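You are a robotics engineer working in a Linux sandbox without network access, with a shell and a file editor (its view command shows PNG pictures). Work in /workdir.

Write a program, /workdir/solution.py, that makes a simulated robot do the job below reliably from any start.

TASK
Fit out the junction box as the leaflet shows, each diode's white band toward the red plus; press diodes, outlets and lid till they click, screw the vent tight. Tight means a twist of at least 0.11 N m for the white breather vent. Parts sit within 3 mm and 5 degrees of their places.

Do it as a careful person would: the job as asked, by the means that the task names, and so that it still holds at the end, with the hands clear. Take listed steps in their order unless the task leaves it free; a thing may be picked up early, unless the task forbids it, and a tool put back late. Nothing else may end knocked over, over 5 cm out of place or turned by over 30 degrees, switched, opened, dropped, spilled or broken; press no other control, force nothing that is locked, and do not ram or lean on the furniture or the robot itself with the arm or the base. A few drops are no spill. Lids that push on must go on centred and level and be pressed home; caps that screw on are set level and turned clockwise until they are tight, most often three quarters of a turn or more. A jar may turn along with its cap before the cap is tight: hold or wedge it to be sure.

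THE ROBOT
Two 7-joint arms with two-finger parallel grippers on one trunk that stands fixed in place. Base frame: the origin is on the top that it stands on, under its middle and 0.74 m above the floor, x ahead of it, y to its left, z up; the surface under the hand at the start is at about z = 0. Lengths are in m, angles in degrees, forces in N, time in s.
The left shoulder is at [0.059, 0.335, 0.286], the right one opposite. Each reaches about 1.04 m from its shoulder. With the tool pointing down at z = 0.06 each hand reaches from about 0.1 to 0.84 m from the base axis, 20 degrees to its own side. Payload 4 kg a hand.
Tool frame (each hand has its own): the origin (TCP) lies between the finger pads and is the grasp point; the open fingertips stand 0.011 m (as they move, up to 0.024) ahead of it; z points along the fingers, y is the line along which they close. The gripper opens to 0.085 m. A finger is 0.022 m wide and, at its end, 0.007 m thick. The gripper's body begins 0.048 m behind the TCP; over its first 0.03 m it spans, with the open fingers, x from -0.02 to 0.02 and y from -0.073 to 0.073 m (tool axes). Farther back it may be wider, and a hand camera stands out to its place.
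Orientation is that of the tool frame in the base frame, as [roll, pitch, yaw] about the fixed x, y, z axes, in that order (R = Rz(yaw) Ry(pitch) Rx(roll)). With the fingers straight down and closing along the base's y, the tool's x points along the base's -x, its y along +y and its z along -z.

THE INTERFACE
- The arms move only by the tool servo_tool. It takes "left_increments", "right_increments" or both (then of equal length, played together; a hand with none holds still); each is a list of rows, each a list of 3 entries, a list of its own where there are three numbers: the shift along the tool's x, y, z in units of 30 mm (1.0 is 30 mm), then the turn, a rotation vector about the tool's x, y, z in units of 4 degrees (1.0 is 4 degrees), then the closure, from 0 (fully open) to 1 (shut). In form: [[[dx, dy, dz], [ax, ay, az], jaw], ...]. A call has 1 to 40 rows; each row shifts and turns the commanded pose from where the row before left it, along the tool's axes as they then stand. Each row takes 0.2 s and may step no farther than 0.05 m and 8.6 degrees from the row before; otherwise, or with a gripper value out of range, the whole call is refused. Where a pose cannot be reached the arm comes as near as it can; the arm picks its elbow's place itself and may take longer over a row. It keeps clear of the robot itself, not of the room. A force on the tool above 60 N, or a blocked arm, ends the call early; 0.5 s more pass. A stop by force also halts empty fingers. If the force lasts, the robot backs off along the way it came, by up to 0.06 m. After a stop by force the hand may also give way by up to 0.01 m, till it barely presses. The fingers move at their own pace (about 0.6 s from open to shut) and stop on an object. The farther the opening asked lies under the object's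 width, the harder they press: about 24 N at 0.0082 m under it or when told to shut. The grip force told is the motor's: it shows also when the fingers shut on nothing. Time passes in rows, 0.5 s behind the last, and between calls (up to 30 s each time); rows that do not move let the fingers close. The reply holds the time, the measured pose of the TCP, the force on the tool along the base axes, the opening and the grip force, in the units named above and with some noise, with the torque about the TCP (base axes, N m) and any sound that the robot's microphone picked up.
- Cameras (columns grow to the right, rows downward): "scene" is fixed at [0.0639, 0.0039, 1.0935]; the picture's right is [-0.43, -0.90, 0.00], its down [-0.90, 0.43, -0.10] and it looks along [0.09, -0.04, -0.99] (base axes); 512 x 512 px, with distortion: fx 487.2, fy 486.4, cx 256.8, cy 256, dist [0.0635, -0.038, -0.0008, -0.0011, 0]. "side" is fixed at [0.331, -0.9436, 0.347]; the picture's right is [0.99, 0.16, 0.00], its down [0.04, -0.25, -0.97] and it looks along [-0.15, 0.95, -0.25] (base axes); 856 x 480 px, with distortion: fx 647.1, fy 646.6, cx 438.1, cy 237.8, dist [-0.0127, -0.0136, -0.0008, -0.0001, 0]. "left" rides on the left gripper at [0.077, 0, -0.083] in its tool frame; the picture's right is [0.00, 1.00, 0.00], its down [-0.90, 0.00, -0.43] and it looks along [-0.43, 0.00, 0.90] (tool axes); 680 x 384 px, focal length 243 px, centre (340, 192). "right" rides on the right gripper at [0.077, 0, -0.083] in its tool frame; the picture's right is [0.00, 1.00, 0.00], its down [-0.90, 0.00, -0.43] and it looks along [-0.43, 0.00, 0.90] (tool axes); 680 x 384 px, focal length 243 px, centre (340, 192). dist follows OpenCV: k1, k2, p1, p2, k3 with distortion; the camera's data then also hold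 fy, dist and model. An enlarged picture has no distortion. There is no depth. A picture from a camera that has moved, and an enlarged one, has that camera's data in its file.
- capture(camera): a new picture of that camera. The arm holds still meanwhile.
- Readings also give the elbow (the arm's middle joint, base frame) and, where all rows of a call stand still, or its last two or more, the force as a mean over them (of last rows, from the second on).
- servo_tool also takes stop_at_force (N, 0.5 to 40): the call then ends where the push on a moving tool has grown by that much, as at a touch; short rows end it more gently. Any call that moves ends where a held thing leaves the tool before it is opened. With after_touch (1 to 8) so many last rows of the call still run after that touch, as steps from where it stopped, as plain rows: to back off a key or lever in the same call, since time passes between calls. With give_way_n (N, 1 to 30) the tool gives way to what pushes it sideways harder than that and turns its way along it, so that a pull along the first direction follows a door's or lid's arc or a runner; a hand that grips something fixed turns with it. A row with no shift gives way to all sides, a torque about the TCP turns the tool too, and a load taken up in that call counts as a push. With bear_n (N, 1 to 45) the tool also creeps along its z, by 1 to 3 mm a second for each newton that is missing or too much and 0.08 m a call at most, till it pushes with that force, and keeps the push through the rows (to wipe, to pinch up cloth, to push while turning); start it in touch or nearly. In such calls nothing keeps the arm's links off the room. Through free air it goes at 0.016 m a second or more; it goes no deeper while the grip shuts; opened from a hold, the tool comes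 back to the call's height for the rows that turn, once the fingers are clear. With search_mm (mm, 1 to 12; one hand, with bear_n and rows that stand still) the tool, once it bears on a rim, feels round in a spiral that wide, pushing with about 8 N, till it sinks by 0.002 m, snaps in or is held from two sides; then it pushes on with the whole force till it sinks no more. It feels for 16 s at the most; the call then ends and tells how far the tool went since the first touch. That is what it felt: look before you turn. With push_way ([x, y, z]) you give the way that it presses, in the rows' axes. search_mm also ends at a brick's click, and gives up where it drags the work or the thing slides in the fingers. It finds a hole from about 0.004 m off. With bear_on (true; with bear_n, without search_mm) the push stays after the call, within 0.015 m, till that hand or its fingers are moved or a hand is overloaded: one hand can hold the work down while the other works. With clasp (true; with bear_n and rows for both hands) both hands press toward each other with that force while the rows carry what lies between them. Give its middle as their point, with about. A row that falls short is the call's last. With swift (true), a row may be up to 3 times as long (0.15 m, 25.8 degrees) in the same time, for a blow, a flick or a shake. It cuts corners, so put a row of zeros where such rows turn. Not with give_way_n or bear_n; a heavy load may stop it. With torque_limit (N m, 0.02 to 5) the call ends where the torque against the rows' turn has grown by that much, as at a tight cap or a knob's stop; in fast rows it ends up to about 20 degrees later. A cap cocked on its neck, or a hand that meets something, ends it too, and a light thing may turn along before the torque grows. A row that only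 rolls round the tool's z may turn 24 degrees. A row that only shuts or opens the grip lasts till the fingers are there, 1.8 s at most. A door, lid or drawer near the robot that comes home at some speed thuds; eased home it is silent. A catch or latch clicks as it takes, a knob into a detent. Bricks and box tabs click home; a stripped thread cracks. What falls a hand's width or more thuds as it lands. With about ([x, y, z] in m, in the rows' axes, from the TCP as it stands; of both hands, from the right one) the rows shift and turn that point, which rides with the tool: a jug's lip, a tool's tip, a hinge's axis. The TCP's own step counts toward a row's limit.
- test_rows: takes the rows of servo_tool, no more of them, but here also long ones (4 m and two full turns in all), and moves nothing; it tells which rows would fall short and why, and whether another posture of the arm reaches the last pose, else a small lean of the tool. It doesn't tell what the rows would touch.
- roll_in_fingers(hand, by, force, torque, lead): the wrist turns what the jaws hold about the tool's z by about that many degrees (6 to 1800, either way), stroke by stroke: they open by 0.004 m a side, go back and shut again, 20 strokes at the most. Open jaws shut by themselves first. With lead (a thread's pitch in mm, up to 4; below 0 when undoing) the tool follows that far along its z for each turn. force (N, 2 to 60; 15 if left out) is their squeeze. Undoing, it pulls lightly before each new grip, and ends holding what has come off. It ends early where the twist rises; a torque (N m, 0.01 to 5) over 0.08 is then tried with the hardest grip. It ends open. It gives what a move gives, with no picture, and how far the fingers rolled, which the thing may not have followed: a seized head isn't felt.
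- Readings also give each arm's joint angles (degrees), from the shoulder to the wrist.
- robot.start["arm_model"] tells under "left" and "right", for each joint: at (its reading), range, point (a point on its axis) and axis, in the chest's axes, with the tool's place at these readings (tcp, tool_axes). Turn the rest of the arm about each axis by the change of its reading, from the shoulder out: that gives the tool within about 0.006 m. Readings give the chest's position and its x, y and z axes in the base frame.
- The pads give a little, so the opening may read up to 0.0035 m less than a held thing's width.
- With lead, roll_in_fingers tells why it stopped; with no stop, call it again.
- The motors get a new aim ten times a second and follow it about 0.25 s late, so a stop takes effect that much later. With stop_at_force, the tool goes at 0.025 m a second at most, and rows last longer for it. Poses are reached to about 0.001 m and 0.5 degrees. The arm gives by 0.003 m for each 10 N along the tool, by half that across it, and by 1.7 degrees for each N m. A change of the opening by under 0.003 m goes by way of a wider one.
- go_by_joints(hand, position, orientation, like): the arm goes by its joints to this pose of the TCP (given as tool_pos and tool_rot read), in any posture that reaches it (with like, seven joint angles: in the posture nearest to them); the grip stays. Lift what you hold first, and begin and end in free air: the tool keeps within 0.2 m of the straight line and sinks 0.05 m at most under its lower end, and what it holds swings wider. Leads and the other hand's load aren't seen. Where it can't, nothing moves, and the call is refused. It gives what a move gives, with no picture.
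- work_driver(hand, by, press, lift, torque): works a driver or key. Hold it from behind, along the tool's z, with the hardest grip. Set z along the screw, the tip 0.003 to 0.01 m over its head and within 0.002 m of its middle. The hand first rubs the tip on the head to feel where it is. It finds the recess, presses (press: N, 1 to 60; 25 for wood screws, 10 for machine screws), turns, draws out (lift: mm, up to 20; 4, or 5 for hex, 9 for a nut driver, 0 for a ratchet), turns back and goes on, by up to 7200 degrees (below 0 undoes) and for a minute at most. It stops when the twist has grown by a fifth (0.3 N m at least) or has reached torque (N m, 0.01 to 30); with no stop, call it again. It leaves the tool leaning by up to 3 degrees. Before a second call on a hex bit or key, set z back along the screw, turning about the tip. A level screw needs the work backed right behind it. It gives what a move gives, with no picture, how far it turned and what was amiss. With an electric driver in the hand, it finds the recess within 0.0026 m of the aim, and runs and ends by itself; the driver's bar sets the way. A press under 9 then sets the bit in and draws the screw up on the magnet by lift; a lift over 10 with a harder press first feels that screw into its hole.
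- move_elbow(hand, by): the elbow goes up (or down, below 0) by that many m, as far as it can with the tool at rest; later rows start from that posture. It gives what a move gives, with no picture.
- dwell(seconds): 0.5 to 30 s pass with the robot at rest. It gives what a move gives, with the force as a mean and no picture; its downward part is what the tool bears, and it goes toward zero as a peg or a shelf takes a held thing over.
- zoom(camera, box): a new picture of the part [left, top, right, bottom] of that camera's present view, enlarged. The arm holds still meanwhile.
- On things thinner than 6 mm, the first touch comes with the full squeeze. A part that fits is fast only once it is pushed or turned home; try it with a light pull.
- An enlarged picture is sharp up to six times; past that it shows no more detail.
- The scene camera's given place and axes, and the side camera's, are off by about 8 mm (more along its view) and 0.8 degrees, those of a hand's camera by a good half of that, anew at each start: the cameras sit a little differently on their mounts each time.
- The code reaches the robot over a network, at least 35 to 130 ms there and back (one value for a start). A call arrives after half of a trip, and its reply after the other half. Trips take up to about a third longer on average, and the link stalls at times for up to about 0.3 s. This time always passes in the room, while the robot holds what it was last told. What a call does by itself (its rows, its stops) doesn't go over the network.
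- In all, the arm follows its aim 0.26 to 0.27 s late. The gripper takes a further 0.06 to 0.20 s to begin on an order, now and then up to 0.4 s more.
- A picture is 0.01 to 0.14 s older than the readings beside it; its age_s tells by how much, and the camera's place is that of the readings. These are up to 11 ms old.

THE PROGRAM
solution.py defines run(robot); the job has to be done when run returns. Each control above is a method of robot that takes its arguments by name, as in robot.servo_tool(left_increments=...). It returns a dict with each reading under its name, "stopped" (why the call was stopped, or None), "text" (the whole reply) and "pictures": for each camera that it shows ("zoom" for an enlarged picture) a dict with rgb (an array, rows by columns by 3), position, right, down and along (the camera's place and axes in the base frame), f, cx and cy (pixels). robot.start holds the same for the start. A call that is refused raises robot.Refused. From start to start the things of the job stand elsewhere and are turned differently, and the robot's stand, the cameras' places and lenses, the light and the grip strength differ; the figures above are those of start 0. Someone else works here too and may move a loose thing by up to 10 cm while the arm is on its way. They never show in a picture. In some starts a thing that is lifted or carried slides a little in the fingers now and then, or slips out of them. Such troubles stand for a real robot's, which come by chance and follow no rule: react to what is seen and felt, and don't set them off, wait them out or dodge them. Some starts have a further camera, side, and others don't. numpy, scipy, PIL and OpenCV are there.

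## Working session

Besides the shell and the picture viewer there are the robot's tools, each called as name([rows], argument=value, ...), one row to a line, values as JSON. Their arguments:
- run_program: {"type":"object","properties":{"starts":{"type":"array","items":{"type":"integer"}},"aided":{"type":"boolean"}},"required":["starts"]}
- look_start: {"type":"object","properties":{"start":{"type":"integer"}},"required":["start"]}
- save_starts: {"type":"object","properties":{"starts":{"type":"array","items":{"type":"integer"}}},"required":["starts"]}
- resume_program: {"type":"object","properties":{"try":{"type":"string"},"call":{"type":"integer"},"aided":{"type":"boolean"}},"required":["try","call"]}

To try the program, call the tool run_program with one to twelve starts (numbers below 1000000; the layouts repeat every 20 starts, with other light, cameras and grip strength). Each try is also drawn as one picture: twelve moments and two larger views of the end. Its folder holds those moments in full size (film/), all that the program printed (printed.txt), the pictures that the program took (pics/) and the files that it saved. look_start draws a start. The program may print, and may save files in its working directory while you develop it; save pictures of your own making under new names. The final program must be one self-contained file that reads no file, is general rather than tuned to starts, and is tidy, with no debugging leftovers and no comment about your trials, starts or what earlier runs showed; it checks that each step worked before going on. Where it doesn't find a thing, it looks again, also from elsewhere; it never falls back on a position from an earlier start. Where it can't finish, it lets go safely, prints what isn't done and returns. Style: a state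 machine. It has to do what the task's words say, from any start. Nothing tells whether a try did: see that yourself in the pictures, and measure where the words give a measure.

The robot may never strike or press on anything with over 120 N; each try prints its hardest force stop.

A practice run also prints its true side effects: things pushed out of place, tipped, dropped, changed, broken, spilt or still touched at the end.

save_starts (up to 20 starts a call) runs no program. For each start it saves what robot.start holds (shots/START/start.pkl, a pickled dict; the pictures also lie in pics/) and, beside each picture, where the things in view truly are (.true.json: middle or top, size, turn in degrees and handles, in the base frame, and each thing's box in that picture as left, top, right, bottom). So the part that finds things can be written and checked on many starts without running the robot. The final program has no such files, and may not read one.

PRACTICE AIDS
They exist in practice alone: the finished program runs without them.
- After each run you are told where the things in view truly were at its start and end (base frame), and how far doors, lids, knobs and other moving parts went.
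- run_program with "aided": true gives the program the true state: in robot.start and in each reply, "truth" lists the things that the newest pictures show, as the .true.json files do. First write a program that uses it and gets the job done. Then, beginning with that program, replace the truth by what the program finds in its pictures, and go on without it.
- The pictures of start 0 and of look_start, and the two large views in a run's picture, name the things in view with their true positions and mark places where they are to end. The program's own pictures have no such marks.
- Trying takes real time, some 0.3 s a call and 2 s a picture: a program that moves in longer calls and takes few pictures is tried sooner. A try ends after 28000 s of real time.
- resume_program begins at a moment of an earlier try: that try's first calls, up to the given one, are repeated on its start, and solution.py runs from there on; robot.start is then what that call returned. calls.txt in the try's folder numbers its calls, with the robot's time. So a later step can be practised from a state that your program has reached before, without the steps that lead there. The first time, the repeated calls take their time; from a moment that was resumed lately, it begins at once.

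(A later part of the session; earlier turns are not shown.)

run_program(starts=[25,27,28,31,32,35,38,39], aided=true)

```text
start 25: the program ran to its end; ended at 1371 s after 772 calls; force stops 0; side effects: none; picture: runs/022_start25/film.png
truly, at the start (base frame, m): brass terminal block middle [0.273, 0.002, 0.005], turned -155.0 degrees; brass terminal block middle [0.255, -0.151, 0.005], turned -45.0 degrees; brass terminal block middle [0.132, 0.013, 0.005], turned -92.0 degrees; brass terminal block middle [0.227, 0.096, 0.005], turned 48.0 degrees; bypass diode middle [0.457, 0.011, 0.01], turned 83.0 degrees; bypass diode middle [0.202, -0.09, 0.01], turned -154.0 degrees; bypass diode middle [0.29, 0.155, 0.01], turned 36.0 degrees; red cable outlet middle [0.381, -0.386, 0.01], turned -96.0 degrees; blue cable outlet middle [0.158, -0.168, 0.01], turned 52.0 degrees; finned lid middle [0.36, -0.248, 0.011], turned -178.0 degrees; white breather vent middle [0.105, 0.146, 0.01], turned 129.0 degrees; scrap tray middle [0.428, 0.33, 0.015], turned -90.0 degrees; diode board middle [0.408, 0.11, 0.006], turned -90.0 degrees; worn wheel middle [0.288, 0.34, 0.013], turned -90.0 degrees; junction box leaflet middle [0.605, -0.063, 0.133], turned -97.0 degrees; junction box housing middle [0.378, -0.08, 0.021], turned -90.0 degrees
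truly, at the end (base frame, m): brass terminal block middle [0.384, -0.093, 0.015], turned 91.0 degrees; brass terminal block middle [0.384, -0.119, 0.015], turned -89.0 degrees; brass terminal block middle [0.384, -0.041, 0.015], turned -89.0 degrees; brass terminal block middle [0.384, -0.067, 0.015], turned 90.0 degrees; bypass diode middle [0.384, -0.106, 0.023], turned -89.0 degrees; bypass diode middle [0.384, -0.055, 0.023], turned -89.0 degrees; bypass diode middle [0.384, -0.08, 0.023], turned -89.0 degrees; red cable outlet middle [0.328, -0.042, 0.026], turned -89.0 degrees; blue cable outlet middle [0.329, -0.12, 0.026], turned -89.0 degrees; finned lid middle [0.378, -0.08, 0.042], turned -89.0 degrees; white breather vent middle [0.378, -0.08, 0.056], turned 33.0 degrees; roller parts board middle [0.368, 0.62, 0.01], turned -90.0 degrees; untidy teal t-shirt middle [0.316, -0.79, 0.008], its own corners (two of the hem, then the upper outer ends) [[0.125, -0.697, 0.002], [0.232, -0.61, 0.002], [0.13, -0.799, 0.008], [0.117, -0.723, 0.001]], the middle of its top edge [0.453, -0.603, 0.011], 33% lying open; new wheel middle [0.428, 0.62, 0.021], turned -90.0 degrees; worn wheel middle [0.288, 0.34, 0.013], turned -90.0 degrees
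drop terminal block
carry: on purpose
drop terminal block
carry: on purpose
pick: the diode is not where it should be
drop diode
carry: on purpose
drop red outlet
carry: on purpose
All parts are fitted.
real 1987 s

start 27: the program ran to its end; ended at 1254 s after 710 calls; force stops 0; side effects: none; picture: runs/022_start27/film.png
truly, at the start (base frame, m): brass terminal block middle [0.28, 0.25, 0.005], turned -16.0 degrees; brass terminal block middle [0.269, -0.013, 0.005], turned -51.0 degrees; brass terminal block middle [0.246, -0.076, 0.005], turned -157.0 degrees; brass terminal block middle [0.277, -0.336, 0.005], turned 29.0 degrees; bypass diode middle [0.503, -0.085, 0.01], turned -82.0 degrees; bypass diode middle [0.139, 0.214, 0.01], turned 103.0 degrees; bypass diode middle [0.265, 0.108, 0.01], turned 144.0 degrees; red cable outlet middle [0.093, -0.031, 0.01], turned -160.0 degrees; blue cable outlet middle [0.363, -0.227, 0.01], turned -96.0 degrees; finned lid middle [0.376, -0.387, 0.011], turned 81.0 degrees; white breather vent middle [0.498, 0.077, 0.01], turned -45.0 degrees; junction box housing middle [0.378, -0.08, 0.021], turned -90.0 degrees; junction box leaflet middle [0.637, -0.08, 0.133], turned -90.0 degrees; diode board middle [0.408, 0.11, 0.006], turned -90.0 degrees; scrap tray middle [0.428, 0.33, 0.015], turned -90.0 degrees; worn wheel middle [0.288, 0.34, 0.013], turned -90.0 degrees
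truly, at the end (base frame, m): brass terminal block middle [0.383, -0.041, 0.015], turned -89.0 degrees; brass terminal block middle [0.384, -0.119, 0.015], turned -89.0 degrees; brass terminal block middle [0.384, -0.093, 0.015], turned -89.0 degrees; brass terminal block middle [0.384, -0.067, 0.015], turned 91.0 degrees; bypass diode middle [0.384, -0.08, 0.023], turned -89.0 degrees; bypass diode middle [0.384, -0.106, 0.023], turned -89.0 degrees; bypass diode middle [0.384, -0.054, 0.023], turned -89.0 degrees; red cable outlet middle [0.328, -0.042, 0.026], turned -90.0 degrees; blue cable outlet middle [0.329, -0.12, 0.026], turned -89.0 degrees; finned lid middle [0.378, -0.08, 0.042], turned 90.0 degrees; white breather vent middle [0.378, -0.08, 0.056], turned 7.0 degrees; roller parts board middle [0.368, 0.62, 0.01], turned -90.0 degrees; untidy teal t-shirt middle [0.316, -0.79, 0.008], its own corners (two of the hem, then the upper outer ends) [[0.125, -0.697, 0.002], [0.232, -0.61, 0.002], [0.13, -0.799, 0.008], [0.117, -0.723, 0.001]], the middle of its top edge [0.453, -0.603, 0.011], 33% lying open; new wheel middle [0.428, 0.62, 0.021], turned -90.0 degrees; worn wheel middle [0.288, 0.34, 0.013], turned -90.0 degrees
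drop terminal block
carry: on purpose
drop diode
carry: on purpose
drop blue outlet
carry: on purpose
drop vent
carry: on purpose
pick: the vent is not where it should be
All parts are fitted.
real 1958 s

start 28: the program crashed; ended at 2378 s after 1100 calls; force stops 0; side effects: none; picture: runs/022_start28/film.png
truly, at the start (base frame, m): brass terminal block middle [0.278, 0.233, 0.005], turned -17.0 degrees; brass terminal block middle [0.315, 0.157, 0.005], turned 164.0 degrees; brass terminal block middle [0.42, 0.325, 0.005], turned -60.0 degrees; brass terminal block middle [0.3, 0.343, 0.005], turned 72.0 degrees; bypass diode middle [0.364, -0.122, 0.01], turned -79.0 degrees; bypass diode middle [0.496, 0.078, 0.01], turned 31.0 degrees; bypass diode middle [0.3, 0.057, 0.01], turned 63.0 degrees; red cable outlet middle [0.197, -0.141, 0.01], turned -67.0 degrees; blue cable outlet middle [0.113, -0.188, 0.01], turned -174.0 degrees; finned lid middle [0.377, -0.236, 0.011], turned 37.0 degrees; white breather vent middle [0.239, 0.181, 0.01], turned -88.0 degrees; junction box leaflet middle [0.633, 0.03, 0.133], turned -89.0 degrees; junction box housing middle [0.378, 0.02, 0.021], turned -90.0 degrees; scrap tray middle [0.428, 0.43, 0.015], turned -90.0 degrees; roller leaflet middle [0.637, 0.58, 0.133], turned -90.0 degrees; diode board middle [0.408, 0.21, 0.006], turned -90.0 degrees
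truly, at the end (base frame, m): brass terminal block middle [0.384, 0.007, 0.015], turned -90.0 degrees; brass terminal block middle [0.384, 0.059, 0.015], turned 90.0 degrees; brass terminal block middle [0.384, -0.019, 0.015], turned 91.0 degrees; brass terminal block middle [0.384, 0.033, 0.015], turned 90.0 degrees; bypass diode middle [0.384, 0.046, 0.023], turned -90.0 degrees; bypass diode middle [0.384, 0.02, 0.023], turned -90.0 degrees; bypass diode middle [0.384, -0.006, 0.023], turned -90.0 degrees; red cable outlet middle [0.329, 0.059, 0.026], turned -90.0 degrees; blue cable outlet middle [0.329, -0.019, 0.026], turned -90.0 degrees; finned lid middle [0.378, 0.02, 0.041], turned -90.0 degrees; white breather vent middle [0.215, 0.119, 0.01], turned -27.0 degrees; diode board middle [0.408, 0.21, 0.006], turned -90.0 degrees; junction box housing middle [0.378, 0.02, 0.021], turned -90.0 degrees; roller parts board middle [0.368, 0.72, 0.01], turned -90.0 degrees; worn wheel middle [0.288, 0.44, 0.013], turned -90.0 degrees; new wheel middle [0.428, 0.72, 0.021], turned -90.0 degrees
carry: stopped in row 20 (left hand): the held thing left the tool; the commanded pose is now the measured one
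find: no terminal block is to be seen
drop diode
carry: on purpose
carry: a pose is out of reach
carry: stopped in row 13 (left hand): the held thing left the tool; the commanded pose is now the measured one
drop lid
carry: on purpose
carry: stopped in row 10 (right hand): the held thing left the tool; the commanded pose is now the measured one
real 3601 s
Traceback (most recent call last):
  File "solution.py", line 2006, in run
    try: job.run()
         ~~~~~~~^^
  File "solution.py", line 1315, in run
    state = getattr(self, state.name.lower())()
  File "solution.py", line 1968, in g
    try: return f()
                ~^^
  File "solution.py", line 1729, in find
    found = self.inspect(place)
  File "solution.py", line 1516, in inspect
    pictures = self.views(place, kind.radius + 18)
  File "solution.py", line 1476, in views
    return [self.arm.look(place, radius + 27, self.assembly()) for _ in self.visit(place, radius)]
                                                                        ~~~~~~~~~~^^^^^^^^^^^^^^^
  File "solution.py", line 1469, in visit
    self.travel(pose)
    ~~~~~~~~~~~^^^^^^
  File "solution.py", line 1391, in travel
    self.arm.travel(goal, height, room)
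    ~~~~~~~~~~~~~~~^^^^^^^^^^^^^^^^^^^^
  File "solution.py", line 1013, in travel
    if self.can_follow(poses):
       ~~~~~~~~~~~~~~~^^^^^^^
  File "solution.py", line 951, in can_follow
    return "fall short" not in self.robot.test_rows(**{f"{self.name}_increments": self.rows(sparse)})["text"]
                               ~~~~~~~~~~~~~~~~~~~~^^^^^^^^^^^^^^^^^^^^^^^^^^^^^^^^^^^^^^^^^^^^^^^^^^
  File "solution.py", line 1913, in g
    if _tm.time()-s.t0 > 3600: raise TimeoutError('dev cap')
                               ^^^^^^^^^^^^^^^^^^^^^^^^^^^^^
TimeoutError: dev cap

start 31: the program ran to its end; ended at 1555 s after 917 calls; force stops 0; side effects: none; picture: runs/022_start31/film.png
truly, at the start (base frame, m): brass terminal block middle [0.269, 0.325, 0.005], turned 151.0 degrees; brass terminal block middle [0.256, 0.126, 0.005], turned 149.0 degrees; brass terminal block middle [0.358, -0.113, 0.005], turned 14.0 degrees; brass terminal block middle [0.187, 0.233, 0.005], turned 13.0 degrees; bypass diode middle [0.268, 0.068, 0.01], turned 68.0 degrees; bypass diode middle [0.442, -0.122, 0.01], turned -93.0 degrees; bypass diode middle [0.488, 0.185, 0.01], turned 142.0 degrees; red cable outlet middle [0.231, -0.029, 0.01], turned 75.0 degrees; blue cable outlet middle [0.097, -0.221, 0.01], turned 160.0 degrees; finned lid middle [0.464, -0.274, 0.011], turned 61.0 degrees; white breather vent middle [0.225, 0.378, 0.01], turned -50.0 degrees; junction box housing middle [0.378, 0.02, 0.021], turned -90.0 degrees; scrap tray middle [0.428, 0.43, 0.015], turned -90.0 degrees; junction box leaflet middle [0.624, 0.037, 0.133], turned -92.0 degrees; roller leaflet middle [0.637, 0.58, 0.133], turned -90.0 degrees; worn wheel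 middle [0.288, 0.44, 0.013], turned -90.0 degrees
truly, at the end (base frame, m): brass terminal block middle [0.384, 0.007, 0.015], turned 90.0 degrees; brass terminal block middle [0.384, 0.033, 0.015], turned -90.0 degrees; brass terminal block middle [0.385, -0.019, 0.015], turned 91.0 degrees; brass terminal block middle [0.383, 0.059, 0.015], turned 91.0 degrees; bypass diode middle [0.384, 0.046, 0.023], turned -89.0 degrees; bypass diode middle [0.384, -0.005, 0.023], turned -89.0 degrees; bypass diode middle [0.384, 0.02, 0.023], turned -89.0 degrees; red cable outlet middle [0.328, 0.058, 0.026], turned -89.0 degrees; blue cable outlet middle [0.329, -0.02, 0.026], turned -89.0 degrees; finned lid middle [0.378, 0.02, 0.042], turned -89.0 degrees; white breather vent middle [0.378, 0.02, 0.056], turned 170.0 degrees; untidy teal t-shirt middle [0.316, -0.69, 0.008], its own corners (two of the hem, then the upper outer ends) [[0.125, -0.597, 0.002], [0.232, -0.51, 0.002], [0.13, -0.699, 0.008], [0.117, -0.623, 0.001]], the middle of its top edge [0.453, -0.503, 0.011], 33% lying open; roller parts board middle [0.368, 0.72, 0.01], turned -90.0 degrees; worn wheel middle [0.288, 0.44, 0.013], turned -90.0 degrees; new wheel middle [0.428, 0.72, 0.021], turned -90.0 degrees; scrap tray middle [0.428, 0.43, 0.015], turned -90.0 degrees
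drop terminal block
carry: on purpose
carry: the diode has slid in the fingers
drop red outlet
carry: on purpose
carry: stopped in row 17 (left hand): the held thing left the tool; the commanded pose is now the measured one
drop lid
carry: on purpose
pick: the arm finds no way to a pose
pick: the arm finds no way to a pose
pick: the arm finds no way to a pose
drop vent
carry: on purpose
All parts are fitted.
real 2274 s

start 32: the program ran to its end; ended at 1143 s after 628 calls; force stops 0; side effects: none; picture: runs/022_start32/film.png
truly, at the start (base frame, m): brass terminal block middle [0.486, -0.008, 0.005], turned -113.0 degrees; brass terminal block middle [0.115, 0.206, 0.005], turned -123.0 degrees; brass terminal block middle [0.5, 0.167, 0.005], turned 129.0 degrees; brass terminal block middle [0.116, 0.051, 0.005], turned 41.0 degrees; bypass diode middle [0.456, -0.203, 0.01], turned 115.0 degrees; bypass diode middle [0.313, 0.141, 0.01], turned 111.0 degrees; bypass diode middle [0.273, 0.213, 0.01], turned 7.0 degrees; red cable outlet middle [0.26, 0.071, 0.01], turned -42.0 degrees; blue cable outlet middle [0.226, -0.119, 0.01], turned 122.0 degrees; finned lid middle [0.368, -0.332, 0.011], turned 19.0 degrees; white breather vent middle [0.257, -0.004, 0.01], turned -86.0 degrees; diode board middle [0.408, 0.11, 0.006], turned -90.0 degrees; junction box leaflet middle [0.637, -0.08, 0.133], turned -90.0 degrees; scrap tray middle [0.428, 0.33, 0.015], turned -90.0 degrees; junction box housing middle [0.378, -0.08, 0.021], turned -90.0 degrees; worn wheel middle [0.288, 0.34, 0.013], turned -90.0 degrees
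truly, at the end (base frame, m): brass terminal block middle [0.384, -0.092, 0.015], turned -89.0 degrees; brass terminal block middle [0.384, -0.118, 0.015], turned -89.0 degrees; brass terminal block middle [0.384, -0.066, 0.015], turned -90.0 degrees; brass terminal block middle [0.384, -0.041, 0.015], turned -89.0 degrees; bypass diode middle [0.384, -0.105, 0.023], turned -89.0 degrees; bypass diode middle [0.384, -0.079, 0.023], turned -89.0 degrees; bypass diode middle [0.384, -0.054, 0.023], turned -89.0 degrees; red cable outlet middle [0.328, -0.041, 0.026], turned -89.0 degrees; blue cable outlet middle [0.329, -0.119, 0.026], turned -89.0 degrees; finned lid middle [0.378, -0.08, 0.041], turned 91.0 degrees; white breather vent middle [0.378, -0.08, 0.055], turned -102.0 degrees; roller parts board middle [0.368, 0.62, 0.01], turned -90.0 degrees; untidy teal t-shirt middle [0.316, -0.79, 0.008], its own corners (two of the hem, then the upper outer ends) [[0.125, -0.697, 0.002], [0.233, -0.61, 0.002], [0.131, -0.799, 0.008], [0.118, -0.723, 0.001]], the middle of its top edge [0.453, -0.603, 0.011], 33% lying open; new wheel middle [0.428, 0.62, 0.021], turned -90.0 degrees; worn wheel middle [0.288, 0.34, 0.013], turned -90.0 degrees
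drop terminal block
carry: on purpose
drop terminal block
carry: on purpose
drop red outlet
carry: on purpose
drop blue outlet
carry: on purpose
All parts are fitted.
real 1929 s

start 35: the program ran to its end; ended at 1476 s after 819 calls; force stops 0; side effects: none; picture: runs/022_start35/film.png
truly, at the start (base frame, m): brass terminal block middle [0.256, 0.077, 0.005], turned 112.0 degrees; brass terminal block middle [0.184, 0.144, 0.005], turned 72.0 degrees; brass terminal block middle [0.321, 0.052, 0.005], turned -50.0 degrees; brass terminal block middle [0.257, 0.175, 0.005], turned 174.0 degrees; bypass diode middle [0.255, -0.027, 0.01], turned -140.0 degrees; bypass diode middle [0.476, 0.008, 0.01], turned -173.0 degrees; bypass diode middle [0.448, -0.2, 0.01], turned 126.0 degrees; red cable outlet middle [0.203, -0.034, 0.01], turned -7.0 degrees; blue cable outlet middle [0.189, -0.27, 0.01], turned 170.0 degrees; finned lid middle [0.4, -0.297, 0.011], turned 164.0 degrees; white breather vent middle [0.212, 0.215, 0.01], turned 165.0 degrees; diode board middle [0.408, 0.11, 0.006], turned -90.0 degrees; junction box housing middle [0.378, -0.08, 0.021], turned -90.0 degrees; junction box leaflet middle [0.631, -0.067, 0.133], turned -90.0 degrees; scrap tray middle [0.428, 0.33, 0.015], turned -90.0 degrees; worn wheel middle [0.288, 0.34, 0.013], turned -90.0 degrees
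truly, at the end (base frame, m): brass terminal block middle [0.384, -0.041, 0.015], turned 90.0 degrees; brass terminal block middle [0.384, -0.093, 0.015], turned 91.0 degrees; brass terminal block middle [0.384, -0.067, 0.015], turned -89.0 degrees; brass terminal block middle [0.385, -0.119, 0.015], turned -89.0 degrees; bypass diode middle [0.384, -0.079, 0.023], turned -89.0 degrees; bypass diode middle [0.384, -0.105, 0.023], turned -89.0 degrees; bypass diode middle [0.384, -0.053, 0.023], turned -89.0 degrees; red cable outlet middle [0.328, -0.041, 0.026], turned -89.0 degrees; blue cable outlet middle [0.329, -0.119, 0.026], turned -89.0 degrees; finned lid middle [0.378, -0.08, 0.042], turned -89.0 degrees; white breather vent middle [0.378, -0.08, 0.056], turned 161.0 degrees; roller parts board middle [0.368, 0.62, 0.01], turned -90.0 degrees; untidy teal t-shirt middle [0.316, -0.79, 0.008], its own corners (two of the hem, then the upper outer ends) [[0.125, -0.697, 0.002], [0.232, -0.61, 0.002], [0.13, -0.799, 0.008], [0.117, -0.723, 0.001]], the middle of its top edge [0.453, -0.603, 0.011], 33% lying open; new wheel middle [0.428, 0.62, 0.021], turned -90.0 degrees; worn wheel middle [0.288, 0.34, 0.013], turned -90.0 degrees
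drop terminal block
carry: on purpose
drop diode
carry: on purpose
pick: the diode is not where it should be
drop red outlet
carry: on purpose
drop lid
carry: on purpose
All parts are fitted.
real 2178 s

start 38: the program ran to its end; ended at 662 s after 317 calls; force stops 0; side effects: none; picture: runs/022_start38/film.png
truly, at the start (base frame, m): brass terminal block middle [0.222, -0.068, 0.005], turned 116.0 degrees; brass terminal block middle [0.291, -0.048, 0.005], turned -85.0 degrees; brass terminal block middle [0.241, 0.026, 0.005], turned -32.0 degrees; brass terminal block middle [0.319, 0.089, 0.005], turned -140.0 degrees; bypass diode middle [0.515, 0.086, 0.01], turned -28.0 degrees; bypass diode middle [0.295, -0.205, 0.007], turned 38.0 degrees; bypass diode middle [0.298, 0.187, 0.01], turned -18.0 degrees; red cable outlet middle [0.144, -0.246, 0.01], turned 132.0 degrees; blue cable outlet middle [0.256, -0.133, 0.01], turned 105.0 degrees; finned lid middle [0.42, -0.397, 0.011], turned 85.0 degrees; white breather vent middle [0.498, -0.089, 0.01], turned 46.0 degrees; junction box housing middle [0.378, -0.18, 0.021], turned -90.0 degrees; scrap tray middle [0.428, 0.23, 0.015], turned -90.0 degrees; junction box leaflet middle [0.637, -0.18, 0.133], turned -90.0 degrees; diode board middle [0.408, 0.01, 0.006], turned -90.0 degrees; worn wheel middle [0.288, 0.24, 0.013], turned -90.0 degrees
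truly, at the end (base frame, m): brass terminal block middle [0.383, -0.141, 0.015], turned 90.0 degrees; brass terminal block middle [0.309, 0.016, 0.005], turned -150.0 degrees; brass terminal block middle [0.241, 0.026, 0.005], turned -32.0 degrees; brass terminal block middle [0.319, 0.089, 0.005], turned -140.0 degrees; bypass diode middle [0.515, 0.086, 0.01], turned -28.0 degrees; bypass diode middle [0.295, -0.205, 0.007], turned 38.0 degrees; bypass diode middle [0.298, 0.187, 0.01], turned -18.0 degrees; red cable outlet middle [0.144, -0.246, 0.01], turned 132.0 degrees; blue cable outlet middle [0.256, -0.133, 0.01], turned 105.0 degrees; finned lid middle [0.42, -0.397, 0.011], turned 85.0 degrees; white breather vent middle [0.498, -0.089, 0.01], turned 46.0 degrees; roller parts board middle [0.368, 0.52, 0.01], turned -90.0 degrees; new wheel middle [0.428, 0.52, 0.021], turned -90.0 degrees; untidy teal t-shirt middle [0.316, -0.89, 0.008], its own corners (two of the hem, then the upper outer ends) [[0.125, -0.797, 0.002], [0.233, -0.71, 0.002], [0.131, -0.899, 0.008], [0.118, -0.823, 0.001]], the middle of its top edge [0.453, -0.703, 0.011], 33% lying open
drop terminal block
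carry: on purpose
nudge: the fingers cannot get at the terminal block
Not done: terminal block, terminal block, terminal block, diode, diode, diode, red outlet, blue outlet, lid, vent
real 971 s

start 39: the program ran to its end; ended at 1550 s after 569 calls; force stops 0; side effects: none; picture: runs/022_start39/film.png
truly, at the start (base frame, m): brass terminal block middle [0.157, 0.263, 0.005], turned -89.0 degrees; brass terminal block middle [0.48, -0.09, 0.005], turned 45.0 degrees; brass terminal block middle [0.308, 0.212, 0.005], turned 117.0 degrees; brass terminal block middle [0.178, 0.367, 0.005], turned -7.0 degrees; bypass diode middle [0.349, 0.313, 0.01], turned -65.0 degrees; bypass diode middle [0.488, 0.239, 0.01], turned -36.0 degrees; bypass diode middle [0.302, 0.285, 0.01], turned 47.0 degrees; red cable outlet middle [0.183, -0.14, 0.01], turned -32.0 degrees; blue cable outlet middle [0.257, -0.192, 0.01], turned -12.0 degrees; finned lid middle [0.432, -0.267, 0.011], turned 66.0 degrees; white breather vent middle [0.234, 0.099, 0.01], turned -174.0 degrees; junction box housing middle [0.378, 0.02, 0.021], turned -90.0 degrees; roller leaflet middle [0.637, 0.58, 0.133], turned -90.0 degrees; junction box leaflet middle [0.628, 0.029, 0.133], turned -89.0 degrees; scrap tray middle [0.428, 0.43, 0.015], turned -90.0 degrees; new wheel middle [0.428, 0.72, 0.021], turned -90.0 degrees
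truly, at the end (base frame, m): brass terminal block middle [0.385, 0.034, 0.015], turned -90.0 degrees; brass terminal block middle [0.385, 0.008, 0.015], turned 90.0 degrees; brass terminal block middle [0.385, 0.059, 0.015], turned 90.0 degrees; brass terminal block middle [0.178, 0.367, 0.005], turned -7.0 degrees; bypass diode middle [0.349, 0.313, 0.01], turned -65.0 degrees; bypass diode middle [0.488, 0.239, 0.01], turned -36.0 degrees; bypass diode middle [0.302, 0.285, 0.01], turned 47.0 degrees; red cable outlet middle [0.183, -0.14, 0.01], turned -32.0 degrees; blue cable outlet middle [0.257, -0.192, 0.01], turned -12.0 degrees; finned lid middle [0.432, -0.267, 0.011], turned 66.0 degrees; white breather vent middle [0.234, 0.099, 0.01], turned -174.0 degrees; untidy teal t-shirt middle [0.316, -0.69, 0.008], its own corners (two of the hem, then the upper outer ends) [[0.125, -0.597, 0.002], [0.232, -0.51, 0.002], [0.13, -0.699, 0.008], [0.117, -0.623, 0.001]], the middle of its top edge [0.453, -0.503, 0.011], 33% lying open; roller parts board middle [0.368, 0.72, 0.01], turned -90.0 degrees; worn wheel middle [0.288, 0.44, 0.013], turned -90.0 degrees; new wheel middle [0.428, 0.72, 0.021], turned -90.0 degrees; scrap tray middle [0.428, 0.43, 0.015], turned -90.0 degrees
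find: no terminal block is to be seen
find: no terminal block is to be seen
Not done: terminal block, diode, diode, diode, red outlet, blue outlet, lid, vent
real 2582 s
```

```bash
cd /workdir; wc -l src/*.py dev/*.py; cat dev/build.sh; ls runs | tail -20
```

```text
    11 src/00_head.py
   166 src/10_geom.py
   146 src/20_parts.py
   142 src/30_vision.py
   120 src/35_find.py
   217 src/37_stray.py
   251 src/40_arm.py
    89 src/50_bench.py
    89 src/60_grip.py
   651 src/70_job.py
    38 dev/ba0.py
    47 dev/ba1.py
    35 dev/ba2.py
  1900 dev/core.py
    10 dev/e1.py
    40 dev/e2.py
    12 dev/e3.py
    82 dev/e4.py
     8 dev/e5.py
    17 dev/e6.py
    19 dev/e7.py
     6 dev/ed.py
    19 dev/ins.py
    95 dev/lib0.py
    20 dev/mkcases.py
    40 dev/mkres.py
    14 dev/mos.py
     5 dev/q.py
    25 dev/res.py
    11 dev/show.py
     9 dev/show2.py
    16 dev/t1.py
    11 dev/t10.py
    17 dev/t11.py
    21 dev/t12.py
    18 dev/t13.py
    27 dev/t14.py
    50 dev/t2.py
    16 dev/t3.py
    15 dev/t4.py
    11 dev/t5.py
    13 dev/t6.py
    14 dev/t7.py
    21 dev/t8.py
    29 dev/t9.py
    27 dev/trace.py
    22 dev/truth.py
    44 dev/u.py
    55 dev/watch.py
  4761 total
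#!/bin/bash
# usage: build.sh [extra dev files...]
cd /workdir
python3 - "$@" <<'P'
import sys,glob
parts=[open(f).read().strip('\n') for f in sorted(glob.glob('src/*.py'))]
core='\n\n\n'.join(parts)+'\n'
open('dev/core.py','w').write(core)
open('solution.py','w').write(core+''.join('\n\n'+open(f).read() for f in sys.argv[1:]))
P
020_start4
020_start8
021_start22
021_start23
021_start24
021_start25
021_start27
021_start28
021_start31
021_start32
021_start35
021_start39
022_start25
022_start27
022_start28
022_start31
022_start32
022_start35
022_start38
022_start39
```

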